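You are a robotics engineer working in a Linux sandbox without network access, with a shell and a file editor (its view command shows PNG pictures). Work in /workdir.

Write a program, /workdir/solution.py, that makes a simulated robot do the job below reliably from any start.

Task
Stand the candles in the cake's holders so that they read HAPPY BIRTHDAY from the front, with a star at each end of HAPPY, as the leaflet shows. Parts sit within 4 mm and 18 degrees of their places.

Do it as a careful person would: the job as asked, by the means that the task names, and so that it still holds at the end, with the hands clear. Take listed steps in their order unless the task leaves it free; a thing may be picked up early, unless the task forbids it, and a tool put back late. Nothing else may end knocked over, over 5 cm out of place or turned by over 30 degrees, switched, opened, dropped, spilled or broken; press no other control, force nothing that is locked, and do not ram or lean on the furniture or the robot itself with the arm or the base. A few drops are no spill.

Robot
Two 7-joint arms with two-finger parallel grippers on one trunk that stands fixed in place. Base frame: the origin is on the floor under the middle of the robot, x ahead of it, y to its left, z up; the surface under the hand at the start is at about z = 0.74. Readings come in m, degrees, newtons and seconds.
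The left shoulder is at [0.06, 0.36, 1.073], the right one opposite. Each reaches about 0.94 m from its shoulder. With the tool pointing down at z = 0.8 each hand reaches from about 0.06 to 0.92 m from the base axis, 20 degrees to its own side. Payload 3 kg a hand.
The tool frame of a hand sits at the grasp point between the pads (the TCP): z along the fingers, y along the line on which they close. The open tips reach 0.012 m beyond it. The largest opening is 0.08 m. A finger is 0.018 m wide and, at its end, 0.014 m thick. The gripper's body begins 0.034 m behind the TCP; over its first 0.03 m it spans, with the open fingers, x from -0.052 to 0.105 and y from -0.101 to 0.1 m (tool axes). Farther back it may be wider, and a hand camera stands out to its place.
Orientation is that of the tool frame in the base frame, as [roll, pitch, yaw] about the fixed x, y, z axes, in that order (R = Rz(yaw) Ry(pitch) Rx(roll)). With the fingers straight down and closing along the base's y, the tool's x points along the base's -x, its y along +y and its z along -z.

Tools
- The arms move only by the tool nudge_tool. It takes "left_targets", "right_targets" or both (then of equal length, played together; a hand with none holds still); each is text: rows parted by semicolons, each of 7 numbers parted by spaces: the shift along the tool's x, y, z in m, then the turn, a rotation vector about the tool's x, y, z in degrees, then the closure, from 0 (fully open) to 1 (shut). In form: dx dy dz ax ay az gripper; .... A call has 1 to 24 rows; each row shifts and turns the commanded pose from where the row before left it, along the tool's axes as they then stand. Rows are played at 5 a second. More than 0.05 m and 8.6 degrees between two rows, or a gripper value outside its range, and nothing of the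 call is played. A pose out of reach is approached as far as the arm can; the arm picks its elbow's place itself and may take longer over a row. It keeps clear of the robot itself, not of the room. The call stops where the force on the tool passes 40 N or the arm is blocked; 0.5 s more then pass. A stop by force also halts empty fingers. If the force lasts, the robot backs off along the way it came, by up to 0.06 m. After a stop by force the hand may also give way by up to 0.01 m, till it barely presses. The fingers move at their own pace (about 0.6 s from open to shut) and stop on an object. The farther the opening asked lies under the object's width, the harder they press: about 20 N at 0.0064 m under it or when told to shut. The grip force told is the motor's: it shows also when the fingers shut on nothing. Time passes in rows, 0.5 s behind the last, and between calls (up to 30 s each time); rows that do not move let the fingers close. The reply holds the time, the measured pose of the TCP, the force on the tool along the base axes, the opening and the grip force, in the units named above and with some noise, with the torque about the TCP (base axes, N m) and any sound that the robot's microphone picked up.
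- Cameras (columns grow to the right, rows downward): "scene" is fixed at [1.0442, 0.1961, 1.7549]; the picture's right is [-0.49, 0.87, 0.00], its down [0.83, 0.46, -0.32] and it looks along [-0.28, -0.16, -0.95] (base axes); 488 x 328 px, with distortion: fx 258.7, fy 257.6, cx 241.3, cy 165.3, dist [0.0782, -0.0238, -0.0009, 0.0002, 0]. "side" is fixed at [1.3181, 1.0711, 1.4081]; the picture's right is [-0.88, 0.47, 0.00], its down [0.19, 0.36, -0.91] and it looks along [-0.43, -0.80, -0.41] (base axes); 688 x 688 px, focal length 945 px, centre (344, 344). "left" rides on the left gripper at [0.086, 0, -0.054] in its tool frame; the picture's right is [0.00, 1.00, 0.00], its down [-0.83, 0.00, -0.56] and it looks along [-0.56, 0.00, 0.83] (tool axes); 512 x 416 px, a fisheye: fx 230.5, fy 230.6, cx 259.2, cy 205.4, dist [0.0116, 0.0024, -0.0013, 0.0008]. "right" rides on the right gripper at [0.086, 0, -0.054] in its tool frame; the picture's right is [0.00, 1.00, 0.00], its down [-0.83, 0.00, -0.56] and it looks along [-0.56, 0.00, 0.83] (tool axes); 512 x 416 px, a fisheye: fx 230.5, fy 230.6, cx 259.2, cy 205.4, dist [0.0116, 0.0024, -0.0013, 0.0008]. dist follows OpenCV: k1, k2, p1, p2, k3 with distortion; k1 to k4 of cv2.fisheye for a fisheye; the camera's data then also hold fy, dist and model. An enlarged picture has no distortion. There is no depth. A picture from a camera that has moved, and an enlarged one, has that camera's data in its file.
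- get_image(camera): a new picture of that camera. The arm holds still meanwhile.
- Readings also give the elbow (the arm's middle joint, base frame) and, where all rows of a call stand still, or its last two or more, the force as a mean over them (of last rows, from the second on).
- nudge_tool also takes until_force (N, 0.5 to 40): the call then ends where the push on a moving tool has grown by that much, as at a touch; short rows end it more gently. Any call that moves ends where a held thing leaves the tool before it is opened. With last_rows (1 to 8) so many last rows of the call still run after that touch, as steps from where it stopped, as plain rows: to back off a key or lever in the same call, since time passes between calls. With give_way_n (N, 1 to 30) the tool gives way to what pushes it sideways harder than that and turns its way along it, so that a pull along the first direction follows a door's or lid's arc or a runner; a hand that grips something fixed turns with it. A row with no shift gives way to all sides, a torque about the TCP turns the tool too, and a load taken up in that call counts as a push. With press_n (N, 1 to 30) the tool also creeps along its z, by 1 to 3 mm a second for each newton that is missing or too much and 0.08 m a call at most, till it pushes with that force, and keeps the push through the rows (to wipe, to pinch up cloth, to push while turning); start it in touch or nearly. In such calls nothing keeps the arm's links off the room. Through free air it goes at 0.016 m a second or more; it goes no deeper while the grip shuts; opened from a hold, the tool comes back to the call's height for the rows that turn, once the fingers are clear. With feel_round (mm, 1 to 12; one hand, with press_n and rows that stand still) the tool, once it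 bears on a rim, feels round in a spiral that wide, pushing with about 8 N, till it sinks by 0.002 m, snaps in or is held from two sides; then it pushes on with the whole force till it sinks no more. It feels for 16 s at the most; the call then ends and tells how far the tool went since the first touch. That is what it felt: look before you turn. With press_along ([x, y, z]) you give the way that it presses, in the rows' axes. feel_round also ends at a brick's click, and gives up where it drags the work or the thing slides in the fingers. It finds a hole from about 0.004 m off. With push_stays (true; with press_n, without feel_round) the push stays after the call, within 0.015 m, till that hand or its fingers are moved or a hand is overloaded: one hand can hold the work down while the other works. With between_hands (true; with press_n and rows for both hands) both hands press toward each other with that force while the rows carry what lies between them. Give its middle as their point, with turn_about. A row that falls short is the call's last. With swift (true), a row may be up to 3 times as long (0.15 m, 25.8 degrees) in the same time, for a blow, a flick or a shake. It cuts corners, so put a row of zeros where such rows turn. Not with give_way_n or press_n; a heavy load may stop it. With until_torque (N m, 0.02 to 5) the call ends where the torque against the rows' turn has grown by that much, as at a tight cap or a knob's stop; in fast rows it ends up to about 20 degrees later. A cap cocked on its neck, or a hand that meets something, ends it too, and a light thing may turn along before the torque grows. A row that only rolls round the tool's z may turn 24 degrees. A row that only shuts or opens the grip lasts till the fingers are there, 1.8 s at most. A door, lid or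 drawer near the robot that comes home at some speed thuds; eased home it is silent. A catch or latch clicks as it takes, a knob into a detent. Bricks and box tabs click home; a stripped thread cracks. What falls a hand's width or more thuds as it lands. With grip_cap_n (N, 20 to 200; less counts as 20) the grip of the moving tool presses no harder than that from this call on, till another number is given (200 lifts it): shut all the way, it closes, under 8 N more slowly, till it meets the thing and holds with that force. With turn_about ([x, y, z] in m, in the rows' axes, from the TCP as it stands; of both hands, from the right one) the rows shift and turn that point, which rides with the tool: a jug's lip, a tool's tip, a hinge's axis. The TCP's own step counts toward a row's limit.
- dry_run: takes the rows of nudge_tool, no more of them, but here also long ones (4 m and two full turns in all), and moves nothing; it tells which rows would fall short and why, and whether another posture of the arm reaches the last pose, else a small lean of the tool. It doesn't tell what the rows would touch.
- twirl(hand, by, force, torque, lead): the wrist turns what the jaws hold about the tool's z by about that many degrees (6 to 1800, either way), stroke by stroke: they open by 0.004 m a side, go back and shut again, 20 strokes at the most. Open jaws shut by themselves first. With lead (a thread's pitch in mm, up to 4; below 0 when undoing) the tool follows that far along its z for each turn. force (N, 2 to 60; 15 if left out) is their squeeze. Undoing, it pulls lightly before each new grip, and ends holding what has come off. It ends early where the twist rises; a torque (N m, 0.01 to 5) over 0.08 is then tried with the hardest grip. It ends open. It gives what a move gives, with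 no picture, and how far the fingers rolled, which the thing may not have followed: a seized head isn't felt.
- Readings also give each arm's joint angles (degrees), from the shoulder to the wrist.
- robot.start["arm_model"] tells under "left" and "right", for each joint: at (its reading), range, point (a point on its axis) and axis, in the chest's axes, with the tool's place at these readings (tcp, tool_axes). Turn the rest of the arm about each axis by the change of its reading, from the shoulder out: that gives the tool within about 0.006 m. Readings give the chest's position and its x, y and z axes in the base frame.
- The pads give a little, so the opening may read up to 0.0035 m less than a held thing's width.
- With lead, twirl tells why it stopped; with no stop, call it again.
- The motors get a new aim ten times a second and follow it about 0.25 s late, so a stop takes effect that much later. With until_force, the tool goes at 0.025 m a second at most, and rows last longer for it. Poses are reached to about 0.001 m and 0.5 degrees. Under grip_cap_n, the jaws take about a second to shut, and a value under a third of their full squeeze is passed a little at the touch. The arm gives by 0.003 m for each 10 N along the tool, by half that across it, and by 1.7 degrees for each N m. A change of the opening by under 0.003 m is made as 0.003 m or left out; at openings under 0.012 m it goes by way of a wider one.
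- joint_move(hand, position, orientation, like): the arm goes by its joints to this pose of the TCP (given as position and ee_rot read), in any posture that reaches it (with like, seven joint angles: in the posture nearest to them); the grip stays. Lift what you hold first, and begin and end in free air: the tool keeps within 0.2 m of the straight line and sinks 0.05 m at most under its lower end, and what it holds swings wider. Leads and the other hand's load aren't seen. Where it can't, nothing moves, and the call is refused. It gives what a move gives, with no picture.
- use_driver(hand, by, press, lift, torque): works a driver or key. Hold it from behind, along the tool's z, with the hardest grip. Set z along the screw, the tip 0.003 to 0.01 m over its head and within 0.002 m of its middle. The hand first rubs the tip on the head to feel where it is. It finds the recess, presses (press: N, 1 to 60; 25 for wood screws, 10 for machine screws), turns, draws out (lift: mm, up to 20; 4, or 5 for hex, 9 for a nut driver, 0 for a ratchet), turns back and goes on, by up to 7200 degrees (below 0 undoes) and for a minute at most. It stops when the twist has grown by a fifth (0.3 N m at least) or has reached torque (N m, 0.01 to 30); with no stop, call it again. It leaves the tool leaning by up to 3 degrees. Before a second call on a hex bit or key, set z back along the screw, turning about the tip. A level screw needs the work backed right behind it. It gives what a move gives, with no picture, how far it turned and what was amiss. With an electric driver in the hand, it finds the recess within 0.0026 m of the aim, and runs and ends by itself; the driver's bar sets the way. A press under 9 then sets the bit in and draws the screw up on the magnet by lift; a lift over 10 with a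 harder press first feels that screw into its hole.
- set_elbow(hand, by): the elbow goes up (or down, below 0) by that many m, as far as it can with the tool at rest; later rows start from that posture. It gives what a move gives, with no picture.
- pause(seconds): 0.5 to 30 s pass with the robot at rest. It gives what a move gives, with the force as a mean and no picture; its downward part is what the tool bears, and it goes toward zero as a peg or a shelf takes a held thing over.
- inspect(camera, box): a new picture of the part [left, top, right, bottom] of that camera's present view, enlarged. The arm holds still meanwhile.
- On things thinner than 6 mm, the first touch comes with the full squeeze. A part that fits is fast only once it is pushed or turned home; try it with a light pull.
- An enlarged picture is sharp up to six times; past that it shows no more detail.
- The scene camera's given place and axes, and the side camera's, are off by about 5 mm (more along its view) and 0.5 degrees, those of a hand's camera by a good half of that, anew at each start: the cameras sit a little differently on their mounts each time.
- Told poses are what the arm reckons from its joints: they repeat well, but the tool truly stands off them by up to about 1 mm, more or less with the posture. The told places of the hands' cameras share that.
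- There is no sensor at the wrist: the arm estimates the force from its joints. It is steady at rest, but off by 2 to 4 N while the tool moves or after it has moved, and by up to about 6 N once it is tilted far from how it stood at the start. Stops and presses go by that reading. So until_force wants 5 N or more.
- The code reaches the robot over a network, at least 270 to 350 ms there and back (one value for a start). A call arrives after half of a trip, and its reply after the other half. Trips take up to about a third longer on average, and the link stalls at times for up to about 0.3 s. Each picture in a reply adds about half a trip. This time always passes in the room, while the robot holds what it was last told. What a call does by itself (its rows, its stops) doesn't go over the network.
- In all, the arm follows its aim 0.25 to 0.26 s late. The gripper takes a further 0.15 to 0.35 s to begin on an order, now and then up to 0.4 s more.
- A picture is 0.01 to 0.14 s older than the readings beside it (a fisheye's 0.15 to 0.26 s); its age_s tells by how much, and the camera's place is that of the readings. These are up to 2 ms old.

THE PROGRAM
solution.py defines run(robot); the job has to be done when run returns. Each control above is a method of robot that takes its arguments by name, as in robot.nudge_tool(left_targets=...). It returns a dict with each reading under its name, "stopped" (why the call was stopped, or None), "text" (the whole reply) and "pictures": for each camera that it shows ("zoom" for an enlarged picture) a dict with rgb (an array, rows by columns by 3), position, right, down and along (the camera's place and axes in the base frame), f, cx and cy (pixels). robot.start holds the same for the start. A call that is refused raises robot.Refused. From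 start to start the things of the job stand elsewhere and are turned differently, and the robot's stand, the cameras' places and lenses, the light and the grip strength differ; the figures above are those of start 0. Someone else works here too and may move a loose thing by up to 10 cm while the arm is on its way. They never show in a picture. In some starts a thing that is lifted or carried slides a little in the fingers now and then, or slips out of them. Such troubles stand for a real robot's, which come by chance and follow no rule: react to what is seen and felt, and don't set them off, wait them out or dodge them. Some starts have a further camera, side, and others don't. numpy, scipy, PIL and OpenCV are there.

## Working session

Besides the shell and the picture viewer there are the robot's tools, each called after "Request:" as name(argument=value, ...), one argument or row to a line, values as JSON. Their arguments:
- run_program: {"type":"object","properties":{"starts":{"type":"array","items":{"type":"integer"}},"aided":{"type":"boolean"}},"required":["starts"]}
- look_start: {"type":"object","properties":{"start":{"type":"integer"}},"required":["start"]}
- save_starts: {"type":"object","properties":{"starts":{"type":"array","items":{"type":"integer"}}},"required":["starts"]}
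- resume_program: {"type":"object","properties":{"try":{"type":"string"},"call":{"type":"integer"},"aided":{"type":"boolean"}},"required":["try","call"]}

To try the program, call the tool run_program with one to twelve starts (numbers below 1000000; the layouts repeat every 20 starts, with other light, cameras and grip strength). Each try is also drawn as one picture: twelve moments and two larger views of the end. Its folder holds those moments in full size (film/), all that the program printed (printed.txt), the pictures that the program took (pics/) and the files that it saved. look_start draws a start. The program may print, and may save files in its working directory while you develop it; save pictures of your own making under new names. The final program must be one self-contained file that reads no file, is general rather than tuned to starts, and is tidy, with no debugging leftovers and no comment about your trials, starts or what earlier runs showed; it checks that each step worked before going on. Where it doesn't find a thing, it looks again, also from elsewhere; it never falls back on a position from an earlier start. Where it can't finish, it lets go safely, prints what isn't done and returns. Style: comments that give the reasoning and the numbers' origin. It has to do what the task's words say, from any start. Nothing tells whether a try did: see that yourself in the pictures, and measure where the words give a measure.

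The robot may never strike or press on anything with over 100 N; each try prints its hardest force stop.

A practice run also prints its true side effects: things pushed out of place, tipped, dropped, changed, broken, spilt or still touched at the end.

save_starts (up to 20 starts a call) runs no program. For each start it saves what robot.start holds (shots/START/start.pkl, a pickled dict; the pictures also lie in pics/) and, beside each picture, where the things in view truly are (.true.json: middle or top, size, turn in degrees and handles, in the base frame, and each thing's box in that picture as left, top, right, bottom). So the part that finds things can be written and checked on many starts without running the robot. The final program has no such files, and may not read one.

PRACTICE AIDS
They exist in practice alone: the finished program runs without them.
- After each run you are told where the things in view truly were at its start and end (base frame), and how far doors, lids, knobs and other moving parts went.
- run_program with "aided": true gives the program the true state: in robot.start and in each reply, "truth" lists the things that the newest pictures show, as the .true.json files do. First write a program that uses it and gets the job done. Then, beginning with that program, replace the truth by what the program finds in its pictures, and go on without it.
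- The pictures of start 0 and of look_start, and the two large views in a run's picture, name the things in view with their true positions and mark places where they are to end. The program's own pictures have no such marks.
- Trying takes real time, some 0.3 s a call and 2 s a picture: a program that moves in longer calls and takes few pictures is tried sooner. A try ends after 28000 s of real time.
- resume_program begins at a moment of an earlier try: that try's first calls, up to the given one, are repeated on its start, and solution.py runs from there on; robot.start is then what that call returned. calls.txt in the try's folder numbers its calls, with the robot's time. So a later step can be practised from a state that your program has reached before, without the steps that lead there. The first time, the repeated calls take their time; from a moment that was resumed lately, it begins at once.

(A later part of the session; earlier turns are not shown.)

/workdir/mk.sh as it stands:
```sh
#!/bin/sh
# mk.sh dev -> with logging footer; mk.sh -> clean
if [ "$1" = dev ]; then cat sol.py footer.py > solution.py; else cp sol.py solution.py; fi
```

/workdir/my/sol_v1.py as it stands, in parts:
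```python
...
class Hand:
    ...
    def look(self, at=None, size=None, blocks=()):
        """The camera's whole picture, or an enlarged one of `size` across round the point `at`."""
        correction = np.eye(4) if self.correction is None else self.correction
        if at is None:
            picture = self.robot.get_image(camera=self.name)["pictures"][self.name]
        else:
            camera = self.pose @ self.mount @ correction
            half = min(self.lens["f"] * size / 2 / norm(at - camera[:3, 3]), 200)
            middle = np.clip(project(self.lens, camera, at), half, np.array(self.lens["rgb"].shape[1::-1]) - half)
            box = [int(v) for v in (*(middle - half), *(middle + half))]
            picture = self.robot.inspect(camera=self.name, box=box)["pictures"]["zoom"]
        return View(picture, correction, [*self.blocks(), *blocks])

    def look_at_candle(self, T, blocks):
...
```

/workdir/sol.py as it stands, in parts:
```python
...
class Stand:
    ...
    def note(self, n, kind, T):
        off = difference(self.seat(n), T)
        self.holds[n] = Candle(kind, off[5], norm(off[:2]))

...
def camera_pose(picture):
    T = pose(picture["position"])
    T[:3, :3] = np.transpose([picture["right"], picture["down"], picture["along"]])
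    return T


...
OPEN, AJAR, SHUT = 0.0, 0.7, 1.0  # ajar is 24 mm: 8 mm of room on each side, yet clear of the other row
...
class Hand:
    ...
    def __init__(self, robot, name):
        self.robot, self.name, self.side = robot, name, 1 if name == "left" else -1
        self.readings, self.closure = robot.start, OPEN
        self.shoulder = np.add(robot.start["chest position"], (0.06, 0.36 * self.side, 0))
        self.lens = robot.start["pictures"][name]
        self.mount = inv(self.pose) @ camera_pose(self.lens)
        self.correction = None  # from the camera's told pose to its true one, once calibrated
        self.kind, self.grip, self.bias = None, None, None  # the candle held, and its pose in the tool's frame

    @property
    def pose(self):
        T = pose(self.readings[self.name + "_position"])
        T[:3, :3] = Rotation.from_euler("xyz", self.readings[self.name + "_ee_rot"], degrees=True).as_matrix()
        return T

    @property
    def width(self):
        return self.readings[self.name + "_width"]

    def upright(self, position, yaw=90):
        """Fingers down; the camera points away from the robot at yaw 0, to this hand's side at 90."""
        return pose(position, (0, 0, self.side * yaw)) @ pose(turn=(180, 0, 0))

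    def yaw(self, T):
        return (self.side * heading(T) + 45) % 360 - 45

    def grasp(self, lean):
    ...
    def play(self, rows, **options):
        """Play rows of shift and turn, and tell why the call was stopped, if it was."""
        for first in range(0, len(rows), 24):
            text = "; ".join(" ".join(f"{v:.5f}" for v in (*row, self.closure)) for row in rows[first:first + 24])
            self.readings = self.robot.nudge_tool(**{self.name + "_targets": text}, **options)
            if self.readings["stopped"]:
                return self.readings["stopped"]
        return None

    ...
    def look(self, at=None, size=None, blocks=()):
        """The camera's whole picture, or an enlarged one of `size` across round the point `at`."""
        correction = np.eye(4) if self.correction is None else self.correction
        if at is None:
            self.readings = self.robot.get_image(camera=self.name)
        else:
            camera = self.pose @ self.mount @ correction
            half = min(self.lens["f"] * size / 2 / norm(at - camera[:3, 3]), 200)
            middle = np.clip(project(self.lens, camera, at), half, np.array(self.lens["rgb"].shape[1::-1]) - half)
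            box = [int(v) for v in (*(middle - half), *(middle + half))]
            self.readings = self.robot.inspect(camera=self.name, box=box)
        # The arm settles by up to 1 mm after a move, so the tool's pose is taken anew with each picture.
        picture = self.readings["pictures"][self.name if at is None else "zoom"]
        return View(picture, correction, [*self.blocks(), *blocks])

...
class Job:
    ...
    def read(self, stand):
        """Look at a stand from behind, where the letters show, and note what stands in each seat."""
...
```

Request:
run_program(
  starts=[42,40,61,63,65,66],
  aided=true,
)

```text
start 42: the program crashed; ended at 18 s after 7 calls; force stops 0; side effects: none; picture: runs/013_start42/film.png
truly, at the start (base frame, m): birthday cake middle [0.731, 0.102, 0.779], turned 86.0 degrees; star candle middle [0.623, 0.389, 0.778], turned 92.0 degrees; letter h candle middle [0.683, -0.19, 0.778], turned 90.0 degrees; letter a candle middle [0.733, 0.324, 0.778], turned 92.0 degrees; letter p candle middle [0.737, -0.122, 0.778], turned 90.0 degrees; letter p candle middle [0.625, 0.321, 0.778], turned 92.0 degrees; letter y candle middle [0.629, -0.19, 0.778], turned 90.0 degrees; star candle middle [0.791, -0.122, 0.778], turned 90.0 degrees; letter b candle middle [0.787, 0.325, 0.778], turned 92.0 degrees; letter i candle middle [0.737, -0.19, 0.778], turned 90.0 degrees; letter r candle middle [0.679, 0.322, 0.778], turned 92.0 degrees; letter t candle middle [0.629, -0.122, 0.778], turned 90.0 degrees; letter h candle middle [0.731, 0.392, 0.778], turned 92.0 degrees; letter d candle middle [0.791, -0.19, 0.778], turned 90.0 degrees; letter a candle middle [0.683, -0.122, 0.778], turned 90.0 degrees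; letter y candle middle [0.677, 0.39, 0.778], turned 92.0 degrees
truly, at the end (base frame, m): birthday cake middle [0.731, 0.102, 0.779], turned 86.0 degrees; star candle middle [0.623, 0.389, 0.778], turned 92.0 degrees; letter h candle middle [0.683, -0.19, 0.778], turned 90.0 degrees; letter a candle middle [0.733, 0.324, 0.778], turned 92.0 degrees; letter p candle middle [0.737, -0.122, 0.778], turned 90.0 degrees; letter p candle middle [0.625, 0.321, 0.778], turned 92.0 degrees; letter y candle middle [0.629, -0.19, 0.778], turned 90.0 degrees; star candle middle [0.791, -0.122, 0.778], turned 90.0 degrees; letter b candle middle [0.787, 0.325, 0.778], turned 92.0 degrees; letter i candle middle [0.737, -0.19, 0.778], turned 90.0 degrees; letter r candle middle [0.679, 0.322, 0.778], turned 92.0 degrees; letter t candle middle [0.629, -0.122, 0.778], turned 90.0 degrees; letter h candle middle [0.731, 0.392, 0.778], turned 92.0 degrees; letter d candle middle [0.791, -0.19, 0.778], turned 90.0 degrees; letter a candle middle [0.683, -0.122, 0.778], turned 90.0 degrees; letter y candle middle [0.677, 0.39, 0.778], turned 92.0 degrees
Traceback (most recent call last):
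  File "solution.py", line 1008, in run
    try: _run(_Spy(robot))
         ~~~~^^^^^^^^^^^^^
  File "solution.py", line 943, in run
    if not job.work():  # so the last round is a mere look at the result, which leaves the hands high
           ~~~~~~~~^^
  File "solution.py", line 927, in work
    self.survey()
    ~~~~~~~~~~~^^
  File "solution.py", line 674, in survey
    views = [hand.look() for hand in self.hands]
             ~~~~~~~~~^^
  File "solution.py", line 980, in g
    o=f(self,*a,**k)
  File "solution.py", line 588, in look
    return View(picture, correction, [*self.blocks(), *blocks])
                                       ~~~~~~~~~~~^^
  File "solution.py", line 569, in blocks
    boxes, gap = [PALM], self.width / 2 + MM
                         ^^^^^^^^^^
  File "solution.py", line 489, in width
    return self.readings[self.name + "_width"]
           ~~~~~~~~~~~~~^^^^^^^^^^^^^^^^^^^^^^
KeyError: 'left_width'

start 40: the program crashed; ended at 16 s after 7 calls; force stops 0; side effects: none; picture: runs/013_start40/film.png
truly, at the start (base frame, m): birthday cake middle [0.738, 0.097, 0.779], turned 90.0 degrees; star candle middle [0.679, 0.39, 0.778], turned 90.0 degrees; letter h candle middle [0.733, -0.19, 0.778], turned 90.0 degrees; letter a candle middle [0.787, 0.322, 0.778], turned 90.0 degrees; letter p candle middle [0.787, -0.122, 0.778], turned 90.0 degrees; letter p candle middle [0.679, 0.322, 0.778], turned 90.0 degrees; letter y candle middle [0.679, -0.19, 0.778], turned 90.0 degrees; star candle middle [0.841, -0.122, 0.778], turned 90.0 degrees; letter b candle middle [0.841, 0.322, 0.778], turned 90.0 degrees; letter i candle middle [0.787, -0.19, 0.778], turned 90.0 degrees; letter r candle middle [0.733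, 0.322, 0.778], turned 90.0 degrees; letter t candle middle [0.679, -0.122, 0.778], turned 90.0 degrees; letter h candle middle [0.787, 0.39, 0.778], turned 90.0 degrees; letter d candle middle [0.841, -0.19, 0.778], turned 90.0 degrees; letter a candle middle [0.733, -0.122, 0.778], turned 90.0 degrees; letter y candle middle [0.733, 0.39, 0.778], turned 90.0 degrees
truly, at the end (base frame, m): birthday cake middle [0.738, 0.097, 0.779], turned 90.0 degrees; star candle middle [0.679, 0.39, 0.778], turned 90.0 degrees; letter h candle middle [0.733, -0.19, 0.778], turned 90.0 degrees; letter a candle middle [0.787, 0.322, 0.778], turned 90.0 degrees; letter p candle middle [0.787, -0.122, 0.778], turned 90.0 degrees; letter p candle middle [0.679, 0.322, 0.778], turned 90.0 degrees; letter y candle middle [0.679, -0.19, 0.778], turned 90.0 degrees; star candle middle [0.841, -0.122, 0.778], turned 90.0 degrees; letter b candle middle [0.841, 0.322, 0.778], turned 90.0 degrees; letter i candle middle [0.787, -0.19, 0.778], turned 90.0 degrees; letter r candle middle [0.733, 0.322, 0.778], turned 90.0 degrees; letter t candle middle [0.679, -0.122, 0.778], turned 90.0 degrees; letter h candle middle [0.787, 0.39, 0.778], turned 90.0 degrees; letter d candle middle [0.841, -0.19, 0.778], turned 90.0 degrees; letter a candle middle [0.733, -0.122, 0.778], turned 90.0 degrees; letter y candle middle [0.733, 0.39, 0.778], turned 90.0 degrees
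Traceback (most recent call last):
  File "solution.py", line 1008, in run
    try: _run(_Spy(robot))
         ~~~~^^^^^^^^^^^^^
  File "solution.py", line 943, in run
    if not job.work():  # so the last round is a mere look at the result, which leaves the hands high
           ~~~~~~~~^^
  File "solution.py", line 927, in work
    self.survey()
    ~~~~~~~~~~~^^
  File "solution.py", line 674, in survey
    views = [hand.look() for hand in self.hands]
             ~~~~~~~~~^^
  File "solution.py", line 980, in g
    o=f(self,*a,**k)
  File "solution.py", line 588, in look
    return View(picture, correction, [*self.blocks(), *blocks])
                                       ~~~~~~~~~~~^^
  File "solution.py", line 569, in blocks
    boxes, gap = [PALM], self.width / 2 + MM
                         ^^^^^^^^^^
  File "solution.py", line 489, in width
    return self.readings[self.name + "_width"]
           ~~~~~~~~~~~~~^^^^^^^^^^^^^^^^^^^^^^
KeyError: 'left_width'

start 61: the program crashed; ended at 19 s after 7 calls; force stops 0; side effects: none; picture: runs/013_start61/film.png
truly, at the start (base frame, m): birthday cake middle [0.623, 0.001, 0.779], turned 92.0 degrees; star candle middle [0.529, 0.29, 0.778], turned 90.0 degrees; letter h candle middle [0.583, -0.29, 0.778], turned 90.0 degrees; letter a candle middle [0.637, 0.222, 0.778], turned 90.0 degrees; letter p candle middle [0.637, -0.222, 0.778], turned 90.0 degrees; letter p candle middle [0.529, 0.222, 0.778], turned 90.0 degrees; letter y candle middle [0.529, -0.29, 0.778], turned 90.0 degrees; star candle middle [0.691, -0.222, 0.778], turned 90.0 degrees; letter b candle middle [0.691, 0.222, 0.778], turned 90.0 degrees; letter i candle middle [0.637, -0.29, 0.778], turned 90.0 degrees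; letter r candle middle [0.583, 0.222, 0.778], turned 90.0 degrees; letter t candle middle [0.529, -0.222, 0.778], turned 90.0 degrees; letter h candle middle [0.637, 0.29, 0.778], turned 90.0 degrees; letter d candle middle [0.691, -0.29, 0.778], turned 90.0 degrees; letter a candle middle [0.583, -0.222, 0.778], turned 90.0 degrees; letter y candle middle [0.583, 0.29, 0.778], turned 90.0 degrees
truly, at the end (base frame, m): birthday cake middle [0.623, 0.001, 0.779], turned 92.0 degrees; star candle middle [0.529, 0.29, 0.778], turned 90.0 degrees; letter h candle middle [0.583, -0.29, 0.778], turned 90.0 degrees; letter a candle middle [0.637, 0.222, 0.778], turned 90.0 degrees; letter p candle middle [0.637, -0.222, 0.778], turned 90.0 degrees; letter p candle middle [0.529, 0.222, 0.778], turned 90.0 degrees; letter y candle middle [0.529, -0.29, 0.778], turned 90.0 degrees; star candle middle [0.691, -0.222, 0.778], turned 90.0 degrees; letter b candle middle [0.691, 0.222, 0.778], turned 90.0 degrees; letter i candle middle [0.637, -0.29, 0.778], turned 90.0 degrees; letter r candle middle [0.583, 0.222, 0.778], turned 90.0 degrees; letter t candle middle [0.529, -0.222, 0.778], turned 90.0 degrees; letter h candle middle [0.637, 0.29, 0.778], turned 90.0 degrees; letter d candle middle [0.691, -0.29, 0.778], turned 90.0 degrees; letter a candle middle [0.583, -0.222, 0.778], turned 90.0 degrees; letter y candle middle [0.583, 0.29, 0.778], turned 90.0 degrees
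Traceback (most recent call last):
  File "solution.py", line 1008, in run
    try: _run(_Spy(robot))
         ~~~~^^^^^^^^^^^^^
  File "solution.py", line 943, in run
    if not job.work():  # so the last round is a mere look at the result, which leaves the hands high
           ~~~~~~~~^^
  File "solution.py", line 927, in work
    self.survey()
    ~~~~~~~~~~~^^
  File "solution.py", line 674, in survey
    views = [hand.look() for hand in self.hands]
             ~~~~~~~~~^^
  File "solution.py", line 980, in g
    o=f(self,*a,**k)
  File "solution.py", line 588, in look
    return View(picture, correction, [*self.blocks(), *blocks])
                                       ~~~~~~~~~~~^^
  File "solution.py", line 569, in blocks
    boxes, gap = [PALM], self.width / 2 + MM
                         ^^^^^^^^^^
  File "solution.py", line 489, in width
    return self.readings[self.name + "_width"]
           ~~~~~~~~~~~~~^^^^^^^^^^^^^^^^^^^^^^
KeyError: 'left_width'

start 63: the program crashed; ended at 17 s after 7 calls; force stops 0; side effects: none; picture: runs/013_start63/film.png
truly, at the start (base frame, m): birthday cake middle [0.626, 0.052, 0.779], turned 93.0 degrees; star candle middle [0.579, 0.34, 0.778], turned 90.0 degrees; letter h candle middle [0.633, -0.24, 0.778], turned 90.0 degrees; letter a candle middle [0.687, 0.272, 0.778], turned 90.0 degrees; letter p candle middle [0.687, -0.172, 0.778], turned 90.0 degrees; letter p candle middle [0.579, 0.272, 0.778], turned 90.0 degrees; letter y candle middle [0.579, -0.24, 0.778], turned 90.0 degrees; star candle middle [0.741, -0.172, 0.778], turned 90.0 degrees; letter b candle middle [0.741, 0.272, 0.778], turned 90.0 degrees; letter i candle middle [0.687, -0.24, 0.778], turned 90.0 degrees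; letter r candle middle [0.633, 0.272, 0.778], turned 90.0 degrees; letter t candle middle [0.579, -0.172, 0.778], turned 90.0 degrees; letter h candle middle [0.687, 0.34, 0.778], turned 90.0 degrees; letter d candle middle [0.741, -0.24, 0.778], turned 90.0 degrees; letter a candle middle [0.633, -0.172, 0.778], turned 90.0 degrees; letter y candle middle [0.633, 0.34, 0.778], turned 90.0 degrees
truly, at the end (base frame, m): birthday cake middle [0.626, 0.052, 0.779], turned 93.0 degrees; star candle middle [0.579, 0.34, 0.778], turned 90.0 degrees; letter h candle middle [0.633, -0.24, 0.778], turned 90.0 degrees; letter a candle middle [0.687, 0.272, 0.778], turned 90.0 degrees; letter p candle middle [0.687, -0.172, 0.778], turned 90.0 degrees; letter p candle middle [0.579, 0.272, 0.778], turned 90.0 degrees; letter y candle middle [0.579, -0.24, 0.778], turned 90.0 degrees; star candle middle [0.741, -0.172, 0.778], turned 90.0 degrees; letter b candle middle [0.741, 0.272, 0.778], turned 90.0 degrees; letter i candle middle [0.687, -0.24, 0.778], turned 90.0 degrees; letter r candle middle [0.633, 0.272, 0.778], turned 90.0 degrees; letter t candle middle [0.579, -0.172, 0.778], turned 90.0 degrees; letter h candle middle [0.687, 0.34, 0.778], turned 90.0 degrees; letter d candle middle [0.741, -0.24, 0.778], turned 90.0 degrees; letter a candle middle [0.633, -0.172, 0.778], turned 90.0 degrees; letter y candle middle [0.633, 0.34, 0.778], turned 90.0 degrees
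Traceback (most recent call last):
  File "solution.py", line 1008, in run
    try: _run(_Spy(robot))
         ~~~~^^^^^^^^^^^^^
  File "solution.py", line 943, in run
    if not job.work():  # so the last round is a mere look at the result, which leaves the hands high
           ~~~~~~~~^^
  File "solution.py", line 927, in work
    self.survey()
    ~~~~~~~~~~~^^
  File "solution.py", line 674, in survey
    views = [hand.look() for hand in self.hands]
             ~~~~~~~~~^^
  File "solution.py", line 980, in g
    o=f(self,*a,**k)
  File "solution.py", line 588, in look
    return View(picture, correction, [*self.blocks(), *blocks])
                                       ~~~~~~~~~~~^^
  File "solution.py", line 569, in blocks
    boxes, gap = [PALM], self.width / 2 + MM
                         ^^^^^^^^^^
  File "solution.py", line 489, in width
    return self.readings[self.name + "_width"]
           ~~~~~~~~~~~~~^^^^^^^^^^^^^^^^^^^^^^
KeyError: 'left_width'

start 65: the program crashed; ended at 16 s after 7 calls; force stops 0; side effects: none; picture: runs/013_start65/film.png
truly, at the start (base frame, m): birthday cake middle [0.673, 0.055, 0.779], turned 86.0 degrees; star candle middle [0.579, 0.34, 0.778], turned 90.0 degrees; letter h candle middle [0.633, -0.24, 0.778], turned 90.0 degrees; letter a candle middle [0.687, 0.272, 0.778], turned 90.0 degrees; letter p candle middle [0.687, -0.172, 0.778], turned 90.0 degrees; letter p candle middle [0.579, 0.272, 0.778], turned 90.0 degrees; letter y candle middle [0.579, -0.24, 0.778], turned 90.0 degrees; star candle middle [0.741, -0.172, 0.778], turned 90.0 degrees; letter b candle middle [0.741, 0.272, 0.778], turned 90.0 degrees; letter i candle middle [0.687, -0.24, 0.778], turned 90.0 degrees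; letter r candle middle [0.633, 0.272, 0.778], turned 90.0 degrees; letter t candle middle [0.579, -0.172, 0.778], turned 90.0 degrees; letter h candle middle [0.687, 0.34, 0.778], turned 90.0 degrees; letter d candle middle [0.741, -0.24, 0.778], turned 90.0 degrees; letter a candle middle [0.633, -0.172, 0.778], turned 90.0 degrees; letter y candle middle [0.633, 0.34, 0.778], turned 90.0 degrees
truly, at the end (base frame, m): birthday cake middle [0.673, 0.055, 0.779], turned 86.0 degrees; star candle middle [0.579, 0.34, 0.778], turned 90.0 degrees; letter h candle middle [0.633, -0.24, 0.778], turned 90.0 degrees; letter a candle middle [0.687, 0.272, 0.778], turned 90.0 degrees; letter p candle middle [0.687, -0.172, 0.778], turned 90.0 degrees; letter p candle middle [0.579, 0.272, 0.778], turned 90.0 degrees; letter y candle middle [0.579, -0.24, 0.778], turned 90.0 degrees; star candle middle [0.741, -0.172, 0.778], turned 90.0 degrees; letter b candle middle [0.741, 0.272, 0.778], turned 90.0 degrees; letter i candle middle [0.687, -0.24, 0.778], turned 90.0 degrees; letter r candle middle [0.633, 0.272, 0.778], turned 90.0 degrees; letter t candle middle [0.579, -0.172, 0.778], turned 90.0 degrees; letter h candle middle [0.687, 0.34, 0.778], turned 90.0 degrees; letter d candle middle [0.741, -0.24, 0.778], turned 90.0 degrees; letter a candle middle [0.633, -0.172, 0.778], turned 90.0 degrees; letter y candle middle [0.633, 0.34, 0.778], turned 90.0 degrees
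Traceback (most recent call last):
  File "solution.py", line 1008, in run
    try: _run(_Spy(robot))
         ~~~~^^^^^^^^^^^^^
  File "solution.py", line 943, in run
    if not job.work():  # so the last round is a mere look at the result, which leaves the hands high
           ~~~~~~~~^^
  File "solution.py", line 927, in work
    self.survey()
    ~~~~~~~~~~~^^
  File "solution.py", line 674, in survey
    views = [hand.look() for hand in self.hands]
             ~~~~~~~~~^^
  File "solution.py", line 980, in g
    o=f(self,*a,**k)
  File "solution.py", line 588, in look
    return View(picture, correction, [*self.blocks(), *blocks])
                                       ~~~~~~~~~~~^^
  File "solution.py", line 569, in blocks
    boxes, gap = [PALM], self.width / 2 + MM
                         ^^^^^^^^^^
  File "solution.py", line 489, in width
    return self.readings[self.name + "_width"]
           ~~~~~~~~~~~~~^^^^^^^^^^^^^^^^^^^^^^
KeyError: 'left_width'

start 66: the program crashed; ended at 17 s after 7 calls; force stops 0; side effects: none; picture: runs/013_start66/film.png
truly, at the start (base frame, m): birthday cake middle [0.645, -0.052, 0.779], turned 92.0 degrees; star candle middle [0.579, 0.24, 0.778], turned 90.0 degrees; letter h candle middle [0.633, -0.34, 0.778], turned 90.0 degrees; letter a candle middle [0.687, 0.172, 0.778], turned 90.0 degrees; letter p candle middle [0.687, -0.272, 0.778], turned 90.0 degrees; letter p candle middle [0.579, 0.172, 0.778], turned 90.0 degrees; letter y candle middle [0.579, -0.34, 0.778], turned 90.0 degrees; star candle middle [0.741, -0.272, 0.778], turned 90.0 degrees; letter b candle middle [0.741, 0.172, 0.778], turned 90.0 degrees; letter i candle middle [0.687, -0.34, 0.778], turned 90.0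 degrees; letter r candle middle [0.633, 0.172, 0.778], turned 90.0 degrees; letter t candle middle [0.579, -0.272, 0.778], turned 90.0 degrees; letter h candle middle [0.687, 0.24, 0.778], turned 90.0 degrees; letter d candle middle [0.741, -0.34, 0.778], turned 90.0 degrees; letter a candle middle [0.633, -0.272, 0.778], turned 90.0 degrees; letter y candle middle [0.633, 0.24, 0.778], turned 90.0 degrees
truly, at the end (base frame, m): birthday cake middle [0.645, -0.052, 0.779], turned 92.0 degrees; star candle middle [0.579, 0.24, 0.778], turned 90.0 degrees; letter h candle middle [0.633, -0.34, 0.778], turned 90.0 degrees; letter a candle middle [0.687, 0.172, 0.778], turned 90.0 degrees; letter p candle middle [0.687, -0.272, 0.778], turned 90.0 degrees; letter p candle middle [0.579, 0.172, 0.778], turned 90.0 degrees; letter y candle middle [0.579, -0.34, 0.778], turned 90.0 degrees; star candle middle [0.741, -0.272, 0.778], turned 90.0 degrees; letter b candle middle [0.741, 0.172, 0.778], turned 90.0 degrees; letter i candle middle [0.687, -0.34, 0.778], turned 90.0 degrees; letter r candle middle [0.633, 0.172, 0.778], turned 90.0 degrees; letter t candle middle [0.579, -0.272, 0.778], turned 90.0 degrees; letter h candle middle [0.687, 0.24, 0.778], turned 90.0 degrees; letter d candle middle [0.741, -0.34, 0.778], turned 90.0 degrees; letter a candle middle [0.633, -0.272, 0.778], turned 90.0 degrees; letter y candle middle [0.633, 0.24, 0.778], turned 90.0 degrees
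Traceback (most recent call last):
  File "solution.py", line 1008, in run
    try: _run(_Spy(robot))
         ~~~~^^^^^^^^^^^^^
  File "solution.py", line 943, in run
    if not job.work():  # so the last round is a mere look at the result, which leaves the hands high
           ~~~~~~~~^^
  File "solution.py", line 927, in work
    self.survey()
    ~~~~~~~~~~~^^
  File "solution.py", line 674, in survey
    views = [hand.look() for hand in self.hands]
             ~~~~~~~~~^^
  File "solution.py", line 980, in g
    o=f(self,*a,**k)
  File "solution.py", line 588, in look
    return View(picture, correction, [*self.blocks(), *blocks])
                                       ~~~~~~~~~~~^^
  File "solution.py", line 569, in blocks
    boxes, gap = [PALM], self.width / 2 + MM
                         ^^^^^^^^^^
  File "solution.py", line 489, in width
    return self.readings[self.name + "_width"]
           ~~~~~~~~~~~~~^^^^^^^^^^^^^^^^^^^^^^
KeyError: 'left_width'
```

```bash
cd /workdir && rm -rf runs/013_*/pics && python3 - <<'EOF'
s=open('sol.py').read()
def rep(a,b):
    global s
    assert s.count(a)==1,(s.count(a),a)
    s=s.replace(a,b)
rep('''            self.readings = self.robot.get_image(camera=self.name)
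''','''            picture = self.robot.get_image(camera=self.name)["pictures"][self.name]
''')
rep('''            self.readings = self.robot.inspect(camera=self.name, box=box)
        # The arm settles by up to 1 mm after a move, so the tool's pose is taken anew with each picture.
        picture = self.readings["pictures"][self.name if at is None else "zoom"]
''','''            picture = self.robot.inspect(camera=self.name, box=box)["pictures"]["zoom"]
        self.pose = camera_pose(picture) @ inv(self.mount)  # the arm settles by up to 1 mm after a move
''')
rep('''        self.readings, self.closure = robot.start, OPEN
''','''        self.closure = OPEN
        self.note(robot.start)
''')
rep('''    @property
    def pose(self):
        T = pose(self.readings[self.name + "_position"])
        T[:3, :3] = Rotation.from_euler("xyz", self.readings[self.name + "_ee_rot"], degrees=True).as_matrix()
        return T

    @property
    def width(self):
        return self.readings[self.name + "_width"]
''','''    def note(self, readings):
        turn = Rotation.from_euler("xyz", readings[self.name + "_ee_rot"], degrees=True)
        self.pose = pose(readings[self.name + "_position"], turn.as_rotvec(degrees=True))
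        self.width = readings[self.name + "_width"]
''')
rep('''            self.readings = self.robot.nudge_tool(**{self.name + "_targets": text}, **options)
            if self.readings["stopped"]:
                return self.readings["stopped"]
''','''            reply = self.robot.nudge_tool(**{self.name + "_targets": text}, **options)
            self.note(reply)
            if reply["stopped"]:
                return reply["stopped"]
''')
open('sol.py','w').write(s)
f=open('footer.py').read()
f=f.replace("_SC=[]\n","_SC=[]\n_wrap(Hand,'note',lambda s,o,b,r:setattr(s,'readings',r))\n")
open('footer.py','w').write(f)
EOF
grep -n "readings" sol.py; ./mk.sh dev; python3 -c "import solution"; rm -f log.txt
```

```text
265:# Neighbouring edge points share their errors, so a whole outline counts as 60 readings to a pixel.
482:    def note(self, readings):
483:        turn = Rotation.from_euler("xyz", readings[self.name + "_ee_rot"], degrees=True)
484:        self.pose = pose(readings[self.name + "_position"], turn.as_rotvec(degrees=True))
485:        self.width = readings[self.name + "_width"]
```

Request:
run_program(
  starts=[42,40],
  aided=true,
)

```text
start 42: the program ran to its end; ended at 728 s after 355 calls; force stops 0; side effects: none; picture: runs/014_start42/film.png
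truly, at the start (base frame, m): birthday cake middle [0.731, 0.102, 0.779], turned 86.0 degrees; star candle middle [0.623, 0.389, 0.778], turned 92.0 degrees; letter h candle middle [0.683, -0.19, 0.778], turned 90.0 degrees; letter a candle middle [0.733, 0.324, 0.778], turned 92.0 degrees; letter p candle middle [0.737, -0.122, 0.778], turned 90.0 degrees; letter p candle middle [0.625, 0.321, 0.778], turned 92.0 degrees; letter y candle middle [0.629, -0.19, 0.778], turned 90.0 degrees; star candle middle [0.791, -0.122, 0.778], turned 90.0 degrees; letter b candle middle [0.787, 0.325, 0.778], turned 92.0 degrees; letter i candle middle [0.737, -0.19, 0.778], turned 90.0 degrees; letter r candle middle [0.679, 0.322, 0.778], turned 92.0 degrees; letter t candle middle [0.629, -0.122, 0.778], turned 90.0 degrees; letter h candle middle [0.731, 0.392, 0.778], turned 92.0 degrees; letter d candle middle [0.791, -0.19, 0.778], turned 90.0 degrees; letter a candle middle [0.683, -0.122, 0.778], turned 90.0 degrees; letter y candle middle [0.677, 0.39, 0.778], turned 92.0 degrees
truly, at the end (base frame, m): birthday cake middle [0.731, 0.102, 0.779], turned 86.0 degrees; star candle middle [0.708, 0.198, 0.83], turned 86.0 degrees; letter h candle middle [0.697, 0.043, 0.83], turned 86.0 degrees; letter a candle middle [0.765, 0.178, 0.83], turned 86.0 degrees; letter p candle middle [0.702, 0.105, 0.83], turned 86.0 degrees; letter p candle middle [0.704, 0.136, 0.83], turned 86.0 degrees; letter y candle middle [0.706, 0.167, 0.83], turned 86.0 degrees; star candle middle [0.695, 0.012, 0.83], turned 86.0 degrees; letter b candle middle [0.751, -0.008, 0.83], turned 86.0 degrees; letter i candle middle [0.754, 0.023, 0.83], turned 86.0 degrees; letter r candle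 middle [0.756, 0.054, 0.83], turned 86.0 degrees; letter t candle middle [0.758, 0.085, 0.83], turned 86.0 degrees; letter h candle middle [0.76, 0.116, 0.83], turned 86.0 degrees; letter d candle middle [0.762, 0.146, 0.83], turned 86.0 degrees; letter a candle middle [0.699, 0.074, 0.83], turned 85.0 degrees; letter y candle middle [0.767, 0.209, 0.83], turned 87.0 degrees
The cake reads HAPPY BIRTHDAY.

start 40: the program ran to its end; ended at 793 s after 374 calls; force stops 0; side effects: none; picture: runs/014_start40/film.png
truly, at the start (base frame, m): birthday cake middle [0.738, 0.097, 0.779], turned 90.0 degrees; star candle middle [0.679, 0.39, 0.778], turned 90.0 degrees; letter h candle middle [0.733, -0.19, 0.778], turned 90.0 degrees; letter a candle middle [0.787, 0.322, 0.778], turned 90.0 degrees; letter p candle middle [0.787, -0.122, 0.778], turned 90.0 degrees; letter p candle middle [0.679, 0.322, 0.778], turned 90.0 degrees; letter y candle middle [0.679, -0.19, 0.778], turned 90.0 degrees; star candle middle [0.841, -0.122, 0.778], turned 90.0 degrees; letter b candle middle [0.841, 0.322, 0.778], turned 90.0 degrees; letter i candle middle [0.787, -0.19, 0.778], turned 90.0 degrees; letter r candle middle [0.733, 0.322, 0.778], turned 90.0 degrees; letter t candle middle [0.679, -0.122, 0.778], turned 90.0 degrees; letter h candle middle [0.787, 0.39, 0.778], turned 90.0 degrees; letter d candle middle [0.841, -0.19, 0.778], turned 90.0 degrees; letter a candle middle [0.733, -0.122, 0.778], turned 90.0 degrees; letter y candle middle [0.733, 0.39, 0.778], turned 90.0 degrees
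truly, at the end (base frame, m): birthday cake middle [0.738, 0.097, 0.779], turned 90.0 degrees; star candle middle [0.709, 0.19, 0.83], turned 89.0 degrees; letter h candle middle [0.708, 0.035, 0.83], turned 90.0 degrees; letter a candle middle [0.766, 0.174, 0.83], turned 90.0 degrees; letter p candle middle [0.708, 0.097, 0.83], turned 89.0 degrees; letter p candle middle [0.708, 0.128, 0.83], turned 90.0 degrees; letter y candle middle [0.709, 0.159, 0.83], turned 90.0 degrees; star candle middle [0.708, 0.004, 0.83], turned 91.0 degrees; letter b candle middle [0.765, -0.012, 0.83], turned 90.0 degrees; letter i candle middle [0.765, 0.019, 0.83], turned 90.0 degrees; letter r candle middle [0.766, 0.05, 0.83], turned 90.0 degrees; letter t candle middle [0.766, 0.081, 0.83], turned 90.0 degrees; letter h candle middle [0.766, 0.112, 0.83], turned 89.0 degrees; letter d candle middle [0.767, 0.143, 0.83], turned 90.0 degrees; letter a candle middle [0.708, 0.066, 0.83], turned 89.0 degrees; letter y candle middle [0.767, 0.205, 0.83], turned 90.0 degrees
The cake reads HAPPY BIRTHDAY.
```

Request:
run_program(
  starts=[101,103,105,106,107,108,109,111],
)

```text
start 101: the program ran to its end; ended at 673 s after 337 calls; force stops 0; side effects: none; picture: runs/015_start101/film.png
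truly, at the start (base frame, m): birthday cake middle [0.623, 0.001, 0.779], turned 92.0 degrees; star candle middle [0.529, 0.29, 0.778], turned 90.0 degrees; letter h candle middle [0.583, -0.29, 0.778], turned 90.0 degrees; letter a candle middle [0.637, 0.222, 0.778], turned 90.0 degrees; letter p candle middle [0.637, -0.222, 0.778], turned 90.0 degrees; letter p candle middle [0.529, 0.222, 0.778], turned 90.0 degrees; letter y candle middle [0.529, -0.29, 0.778], turned 90.0 degrees; star candle middle [0.691, -0.222, 0.778], turned 90.0 degrees; letter b candle middle [0.691, 0.222, 0.778], turned 90.0 degrees; letter i candle middle [0.637, -0.29, 0.778], turned 90.0 degrees; letter r candle middle [0.583, 0.222, 0.778], turned 90.0 degrees; letter t candle middle [0.529, -0.222, 0.778], turned 90.0 degrees; letter h candle middle [0.637, 0.29, 0.778], turned 90.0 degrees; letter d candle middle [0.691, -0.29, 0.778], turned 90.0 degrees; letter a candle middle [0.583, -0.222, 0.778], turned 90.0 degrees; letter y candle middle [0.583, 0.29, 0.778], turned 90.0 degrees
truly, at the end (base frame, m): birthday cake middle [0.623, 0.0, 0.779], turned 92.0 degrees; star candle middle [0.589, 0.092, 0.83], turned 93.0 degrees; letter h candle middle [0.595, -0.063, 0.83], turned 93.0 degrees; letter a candle middle [0.648, 0.079, 0.83], turned 92.0 degrees; letter p candle middle [0.593, -0.001, 0.83], turned 93.0 degrees; letter p candle middle [0.592, 0.03, 0.83], turned 93.0 degrees; letter y candle middle [0.591, 0.061, 0.83], turned 92.0 degrees; star candle middle [0.597, -0.093, 0.83], turned 92.0 degrees; letter b candle middle [0.655, -0.107, 0.83], turned 92.0 degrees; letter i candle middle [0.654, -0.076, 0.83], turned 92.0 degrees; letter r candle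 middle [0.653, -0.045, 0.83], turned 91.0 degrees; letter t candle middle [0.651, -0.014, 0.83], turned 92.0 degrees; letter h candle middle [0.65, 0.017, 0.83], turned 93.0 degrees; letter d candle middle [0.649, 0.048, 0.83], turned 92.0 degrees; letter a candle middle [0.594, -0.031, 0.83], turned 93.0 degrees; letter y candle middle [0.647, 0.11, 0.83], turned 93.0 degrees
The cake reads HAPPY BIRTHDAY.

start 103: the program ran to its end; ended at 711 s after 337 calls; force stops 0; side effects: none; picture: runs/015_start103/film.png
truly, at the start (base frame, m): birthday cake middle [0.626, 0.052, 0.779], turned 93.0 degrees; star candle middle [0.579, 0.34, 0.778], turned 90.0 degrees; letter h candle middle [0.633, -0.24, 0.778], turned 90.0 degrees; letter a candle middle [0.687, 0.272, 0.778], turned 90.0 degrees; letter p candle middle [0.687, -0.172, 0.778], turned 90.0 degrees; letter p candle middle [0.579, 0.272, 0.778], turned 90.0 degrees; letter y candle middle [0.579, -0.24, 0.778], turned 90.0 degrees; star candle middle [0.741, -0.172, 0.778], turned 90.0 degrees; letter b candle middle [0.741, 0.272, 0.778], turned 90.0 degrees; letter i candle middle [0.687, -0.24, 0.778], turned 90.0 degrees; letter r candle middle [0.633, 0.272, 0.778], turned 90.0 degrees; letter t candle middle [0.579, -0.172, 0.778], turned 90.0 degrees; letter h candle middle [0.687, 0.34, 0.778], turned 90.0 degrees; letter d candle middle [0.741, -0.24, 0.778], turned 90.0 degrees; letter a candle middle [0.633, -0.172, 0.778], turned 90.0 degrees; letter y candle middle [0.633, 0.34, 0.778], turned 90.0 degrees
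truly, at the end (base frame, m): birthday cake middle [0.626, 0.052, 0.779], turned 93.0 degrees; star candle middle [0.591, 0.143, 0.83], turned 92.0 degrees; letter h candle middle [0.6, -0.012, 0.83], turned 93.0 degrees; letter a candle middle [0.65, 0.131, 0.83], turned 93.0 degrees; letter p candle middle [0.597, 0.05, 0.83], turned 93.0 degrees; letter p candle middle [0.595, 0.081, 0.83], turned 93.0 degrees; letter y candle middle [0.594, 0.112, 0.83], turned 93.0 degrees; star candle middle [0.601, -0.043, 0.83], turned 93.0 degrees; letter b candle middle [0.66, -0.055, 0.83], turned 93.0 degrees; letter i candle middle [0.658, -0.025, 0.83], turned 93.0 degrees; letter r candle middle [0.657, 0.007, 0.83], turned 93.0 degrees; letter t candle middle [0.655, 0.038, 0.83], turned 93.0 degrees; letter h candle middle [0.653, 0.069, 0.83], turned 93.0 degrees; letter d candle middle [0.652, 0.099, 0.83], turned 93.0 degrees; letter a candle middle [0.598, 0.019, 0.83], turned 93.0 degrees; letter y candle middle [0.648, 0.162, 0.83], turned 92.0 degrees
The cake reads HAPPY BIRTHDAY.

start 105: the program ran to its end; ended at 727 s after 337 calls; force stops 0; side effects: none; picture: runs/015_start105/film.png
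truly, at the start (base frame, m): birthday cake middle [0.673, 0.055, 0.779], turned 86.0 degrees; star candle middle [0.579, 0.34, 0.778], turned 90.0 degrees; letter h candle middle [0.633, -0.24, 0.778], turned 90.0 degrees; letter a candle middle [0.687, 0.272, 0.778], turned 90.0 degrees; letter p candle middle [0.687, -0.172, 0.778], turned 90.0 degrees; letter p candle middle [0.579, 0.272, 0.778], turned 90.0 degrees; letter y candle middle [0.579, -0.24, 0.778], turned 90.0 degrees; star candle middle [0.741, -0.172, 0.778], turned 90.0 degrees; letter b candle middle [0.741, 0.272, 0.778], turned 90.0 degrees; letter i candle middle [0.687, -0.24, 0.778], turned 90.0 degrees; letter r candle middle [0.633, 0.272, 0.778], turned 90.0 degrees; letter t candle middle [0.579, -0.172, 0.778], turned 90.0 degrees; letter h candle middle [0.687, 0.34, 0.778], turned 90.0 degrees; letter d candle middle [0.741, -0.24, 0.778], turned 90.0 degrees; letter a candle middle [0.633, -0.172, 0.778], turned 90.0 degrees; letter y candle middle [0.633, 0.34, 0.778], turned 90.0 degrees
truly, at the end (base frame, m): birthday cake middle [0.673, 0.055, 0.779], turned 86.0 degrees; star candle middle [0.649, 0.15, 0.83], turned 87.0 degrees; letter h candle middle [0.639, -0.005, 0.83], turned 87.0 degrees; letter a candle middle [0.706, 0.13, 0.83], turned 87.0 degrees; letter p candle middle [0.643, 0.057, 0.83], turned 86.0 degrees; letter p candle middle [0.645, 0.088, 0.83], turned 88.0 degrees; letter y candle middle [0.647, 0.119, 0.83], turned 87.0 degrees; star candle middle [0.638, -0.036, 0.83], turned 86.0 degrees; letter b candle middle [0.694, -0.055, 0.83], turned 87.0 degrees; letter i candle middle [0.696, -0.024, 0.83], turned 86.0 degrees; letter r candle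 middle [0.698, 0.007, 0.83], turned 88.0 degrees; letter t candle middle [0.7, 0.038, 0.83], turned 87.0 degrees; letter h candle middle [0.702, 0.069, 0.83], turned 87.0 degrees; letter d candle middle [0.704, 0.099, 0.83], turned 87.0 degrees; letter a candle middle [0.641, 0.026, 0.83], turned 87.0 degrees; letter y candle middle [0.708, 0.162, 0.83], turned 87.0 degrees
The cake reads HAPPY BIRTHDAY.

start 106: the program ran to its end; ended at 680 s after 336 calls; force stops 0; side effects: none; picture: runs/015_start106/film.png
truly, at the start (base frame, m): birthday cake middle [0.645, -0.052, 0.779], turned 92.0 degrees; star candle middle [0.579, 0.24, 0.778], turned 90.0 degrees; letter h candle middle [0.633, -0.34, 0.778], turned 90.0 degrees; letter a candle middle [0.687, 0.172, 0.778], turned 90.0 degrees; letter p candle middle [0.687, -0.272, 0.778], turned 90.0 degrees; letter p candle middle [0.579, 0.172, 0.778], turned 90.0 degrees; letter y candle middle [0.579, -0.34, 0.778], turned 90.0 degrees; star candle middle [0.741, -0.272, 0.778], turned 90.0 degrees; letter b candle middle [0.741, 0.172, 0.778], turned 90.0 degrees; letter i candle middle [0.687, -0.34, 0.778], turned 90.0 degrees; letter r candle middle [0.633, 0.172, 0.778], turned 90.0 degrees; letter t candle middle [0.579, -0.272, 0.778], turned 90.0 degrees; letter h candle middle [0.687, 0.24, 0.778], turned 90.0 degrees; letter d candle middle [0.741, -0.34, 0.778], turned 90.0 degrees; letter a candle middle [0.633, -0.272, 0.778], turned 90.0 degrees; letter y candle middle [0.633, 0.24, 0.778], turned 90.0 degrees
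truly, at the end (base frame, m): birthday cake middle [0.645, -0.053, 0.779], turned 92.0 degrees; star candle middle [0.612, 0.039, 0.83], turned 92.0 degrees; letter h candle middle [0.617, -0.115, 0.83], turned 91.0 degrees; letter a candle middle [0.671, 0.025, 0.83], turned 91.0 degrees; letter p candle middle [0.615, -0.054, 0.83], turned 92.0 degrees; letter p candle middle [0.614, -0.023, 0.83], turned 92.0 degrees; letter y candle middle [0.613, 0.008, 0.83], turned 92.0 degrees; star candle middle [0.618, -0.146, 0.83], turned 91.0 degrees; letter b candle middle [0.676, -0.16, 0.83], turned 92.0 degrees; letter i candle middle [0.675, -0.129, 0.83], turned 92.0 degrees; letter r candle middle [0.675, -0.098, 0.83], turned 91.0 degrees; letter t candle middle [0.673, -0.068, 0.83], turned 92.0 degrees; letter h candle middle [0.673, -0.037, 0.83], turned 91.0 degrees; letter d candle middle [0.672, -0.006, 0.83], turned 91.0 degrees; letter a candle middle [0.616, -0.084, 0.83], turned 91.0 degrees; letter y candle middle [0.67, 0.056, 0.83], turned 91.0 degrees
The cake reads HAPPY BIRTHDAY.

start 107: the program ran to its end; ended at 686 s after 338 calls; force stops 0; side effects: none; picture: runs/015_start107/film.png
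truly, at the start (base frame, m): birthday cake middle [0.607, 0.111, 0.779], turned 90.0 degrees; star candle middle [0.529, 0.39, 0.778], turned 90.0 degrees; letter h candle middle [0.583, -0.19, 0.778], turned 90.0 degrees; letter a candle middle [0.637, 0.322, 0.778], turned 90.0 degrees; letter p candle middle [0.637, -0.122, 0.778], turned 90.0 degrees; letter p candle middle [0.529, 0.322, 0.778], turned 90.0 degrees; letter y candle middle [0.529, -0.19, 0.778], turned 90.0 degrees; star candle middle [0.691, -0.122, 0.778], turned 90.0 degrees; letter b candle middle [0.691, 0.322, 0.778], turned 90.0 degrees; letter i candle middle [0.637, -0.19, 0.778], turned 90.0 degrees; letter r candle middle [0.583, 0.322, 0.778], turned 90.0 degrees; letter t candle middle [0.529, -0.122, 0.778], turned 90.0 degrees; letter h candle middle [0.637, 0.39, 0.778], turned 90.0 degrees; letter d candle middle [0.691, -0.19, 0.778], turned 90.0 degrees; letter a candle middle [0.583, -0.122, 0.778], turned 90.0 degrees; letter y candle middle [0.583, 0.39, 0.778], turned 90.0 degrees
truly, at the end (base frame, m): birthday cake middle [0.607, 0.111, 0.779], turned 90.0 degrees; star candle middle [0.577, 0.204, 0.83], turned 90.0 degrees; letter h candle middle [0.576, 0.049, 0.83], turned 90.0 degrees; letter a candle middle [0.635, 0.188, 0.83], turned 90.0 degrees; letter p candle middle [0.577, 0.111, 0.83], turned 90.0 degrees; letter p candle middle [0.577, 0.142, 0.83], turned 90.0 degrees; letter y candle middle [0.577, 0.173, 0.83], turned 90.0 degrees; star candle middle [0.576, 0.019, 0.83], turned 90.0 degrees; letter b candle middle [0.634, 0.003, 0.83], turned 90.0 degrees; letter i candle middle [0.634, 0.034, 0.83], turned 90.0 degrees; letter r candle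 middle [0.634, 0.065, 0.83], turned 89.0 degrees; letter t candle middle [0.635, 0.096, 0.83], turned 90.0 degrees; letter h candle middle [0.635, 0.127, 0.83], turned 90.0 degrees; letter d candle middle [0.635, 0.158, 0.83], turned 89.0 degrees; letter a candle middle [0.577, 0.08, 0.83], turned 90.0 degrees; letter y candle middle [0.635, 0.22, 0.83], turned 90.0 degrees
The cake reads HAPPY BIRTHDAY.

start 108: the program ran to its end; ended at 685 s after 336 calls; force stops 0; side effects: none; picture: runs/015_start108/film.png
truly, at the start (base frame, m): birthday cake middle [0.601, -0.098, 0.779], turned 84.0 degrees; star candle middle [0.529, 0.19, 0.778], turned 90.0 degrees; letter h candle middle [0.583, -0.39, 0.778], turned 90.0 degrees; letter a candle middle [0.637, 0.122, 0.778], turned 90.0 degrees; letter p candle middle [0.637, -0.322, 0.778], turned 90.0 degrees; letter p candle middle [0.529, 0.122, 0.778], turned 90.0 degrees; letter y candle middle [0.529, -0.39, 0.778], turned 90.0 degrees; star candle middle [0.691, -0.322, 0.778], turned 90.0 degrees; letter b candle middle [0.691, 0.122, 0.778], turned 90.0 degrees; letter i candle middle [0.637, -0.39, 0.778], turned 90.0 degrees; letter r candle middle [0.583, 0.122, 0.778], turned 90.0 degrees; letter t candle middle [0.529, -0.322, 0.778], turned 90.0 degrees; letter h candle middle [0.637, 0.19, 0.778], turned 90.0 degrees; letter d candle middle [0.691, -0.39, 0.778], turned 90.0 degrees; letter a candle middle [0.583, -0.322, 0.778], turned 90.0 degrees; letter y candle middle [0.583, 0.19, 0.778], turned 90.0 degrees
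truly, at the end (base frame, m): birthday cake middle [0.601, -0.098, 0.779], turned 84.0 degrees; star candle middle [0.581, -0.003, 0.83], turned 83.0 degrees; letter h candle middle [0.564, -0.157, 0.83], turned 84.0 degrees; letter a candle middle [0.637, -0.025, 0.83], turned 84.0 degrees; letter p candle middle [0.571, -0.095, 0.83], turned 84.0 degrees; letter p candle middle [0.575, -0.064, 0.83], turned 83.0 degrees; letter y candle middle [0.578, -0.034, 0.83], turned 85.0 degrees; star candle middle [0.561, -0.187, 0.83], turned 84.0 degrees; letter b candle middle [0.617, -0.209, 0.83], turned 83.0 degrees; letter i candle middle [0.62, -0.179, 0.83], turned 84.0 degrees; letter r candle middle [0.624, -0.148, 0.83], turned 82.0 degrees; letter t candle middle [0.627, -0.117, 0.83], turned 84.0 degrees; letter h candle middle [0.631, -0.086, 0.83], turned 84.0 degrees; letter d candle middle [0.634, -0.056, 0.83], turned 84.0 degrees; letter a candle middle [0.568, -0.126, 0.83], turned 84.0 degrees; letter y candle middle [0.641, 0.006, 0.83], turned 84.0 degrees
The cake reads HAPPY BIRTHDAY.

start 109: the program ran to its end; ended at 741 s after 338 calls; force stops 0; side effects: none; picture: runs/015_start109/film.png
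truly, at the start (base frame, m): birthday cake middle [0.625, 0.001, 0.779], turned 91.0 degrees; star candle middle [0.529, 0.282, 0.778], turned 90.0 degrees; letter h candle middle [0.578, -0.285, 0.778], turned 87.0 degrees; letter a candle middle [0.636, 0.214, 0.778], turned 90.0 degrees; letter p candle middle [0.635, -0.219, 0.778], turned 87.0 degrees; letter p candle middle [0.528, 0.214, 0.778], turned 90.0 degrees; letter y candle middle [0.524, -0.282, 0.778], turned 87.0 degrees; star candle middle [0.689, -0.221, 0.778], turned 87.0 degrees; letter b candle middle [0.69, 0.213, 0.778], turned 90.0 degrees; letter i candle middle [0.632, -0.287, 0.778], turned 87.0 degrees; letter r candle middle [0.582, 0.214, 0.778], turned 90.0 degrees; letter t candle middle [0.527, -0.214, 0.778], turned 87.0 degrees; letter h candle middle [0.637, 0.281, 0.778], turned 90.0 degrees; letter d candle middle [0.686, -0.289, 0.778], turned 87.0 degrees; letter a candle middle [0.581, -0.217, 0.778], turned 87.0 degrees; letter y candle middle [0.583, 0.282, 0.778], turned 90.0 degrees
truly, at the end (base frame, m): birthday cake middle [0.625, 0.0, 0.779], turned 91.0 degrees; star candle middle [0.594, 0.092, 0.83], turned 91.0 degrees; letter h candle middle [0.596, -0.062, 0.83], turned 91.0 degrees; letter a candle middle [0.652, 0.078, 0.83], turned 91.0 degrees; letter p candle middle [0.595, -0.001, 0.83], turned 91.0 degrees; letter p candle middle [0.595, 0.03, 0.83], turned 92.0 degrees; letter y candle middle [0.595, 0.061, 0.83], turned 91.0 degrees; star candle middle [0.597, -0.093, 0.83], turned 91.0 degrees; letter b candle middle [0.655, -0.108, 0.83], turned 91.0 degrees; letter i candle middle [0.654, -0.077, 0.83], turned 91.0 degrees; letter r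 candle middle [0.654, -0.046, 0.83], turned 91.0 degrees; letter t candle middle [0.654, -0.015, 0.83], turned 91.0 degrees; letter h candle middle [0.653, 0.016, 0.83], turned 91.0 degrees; letter d candle middle [0.653, 0.047, 0.83], turned 91.0 degrees; letter a candle middle [0.596, -0.031, 0.83], turned 90.0 degrees; letter y candle middle [0.652, 0.109, 0.83], turned 91.0 degrees
The cake reads HAPPY BIRTHDAY.

start 111: the program ran to its end; ended at 711 s after 336 calls; force stops 0; side effects: none; picture: runs/015_start111/film.png
truly, at the start (base frame, m): birthday cake middle [0.573, -0.053, 0.779], turned 89.0 degrees; star candle middle [0.529, 0.24, 0.778], turned 90.0 degrees; letter h candle middle [0.582, -0.34, 0.778], turned 89.0 degrees; letter a candle middle [0.637, 0.172, 0.778], turned 90.0 degrees; letter p candle middle [0.638, -0.273, 0.778], turned 89.0 degrees; letter p candle middle [0.529, 0.172, 0.778], turned 90.0 degrees; letter y candle middle [0.528, -0.338, 0.778], turned 89.0 degrees; star candle middle [0.692, -0.274, 0.778], turned 89.0 degrees; letter b candle middle [0.691, 0.172, 0.778], turned 90.0 degrees; letter i candle middle [0.636, -0.341, 0.778], turned 89.0 degrees; letter r candle middle [0.583, 0.172, 0.778], turned 90.0 degrees; letter t candle middle [0.53, -0.27, 0.778], turned 89.0 degrees; letter h candle middle [0.637, 0.24, 0.778], turned 90.0 degrees; letter d candle middle [0.69, -0.342, 0.778], turned 89.0 degrees; letter a candle middle [0.584, -0.272, 0.778], turned 89.0 degrees; letter y candle middle [0.583, 0.24, 0.778], turned 90.0 degrees
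truly, at the end (base frame, m): birthday cake middle [0.573, -0.053, 0.779], turned 89.0 degrees; star candle middle [0.544, 0.041, 0.83], turned 89.0 degrees; letter h candle middle [0.542, -0.114, 0.83], turned 90.0 degrees; letter a candle middle [0.602, 0.024, 0.83], turned 89.0 degrees; letter p candle middle [0.543, -0.052, 0.83], turned 88.0 degrees; letter p candle middle [0.543, -0.021, 0.83], turned 88.0 degrees; letter y candle middle [0.544, 0.01, 0.83], turned 90.0 degrees; star candle middle [0.541, -0.145, 0.83], turned 89.0 degrees; letter b candle middle [0.599, -0.162, 0.83], turned 89.0 degrees; letter i candle middle [0.6, -0.131, 0.83], turned 89.0 degrees; letter r candle middle [0.6, -0.1, 0.83], turned 90.0 degrees; letter t candle middle [0.601, -0.069, 0.83], turned 90.0 degrees; letter h candle middle [0.601, -0.038, 0.83], turned 90.0 degrees; letter d candle middle [0.602, -0.007, 0.83], turned 90.0 degrees; letter a candle middle [0.542, -0.083, 0.83], turned 89.0 degrees; letter y candle middle [0.603, 0.055, 0.83], turned 90.0 degrees
The cake reads HAPPY BIRTHDAY.
```

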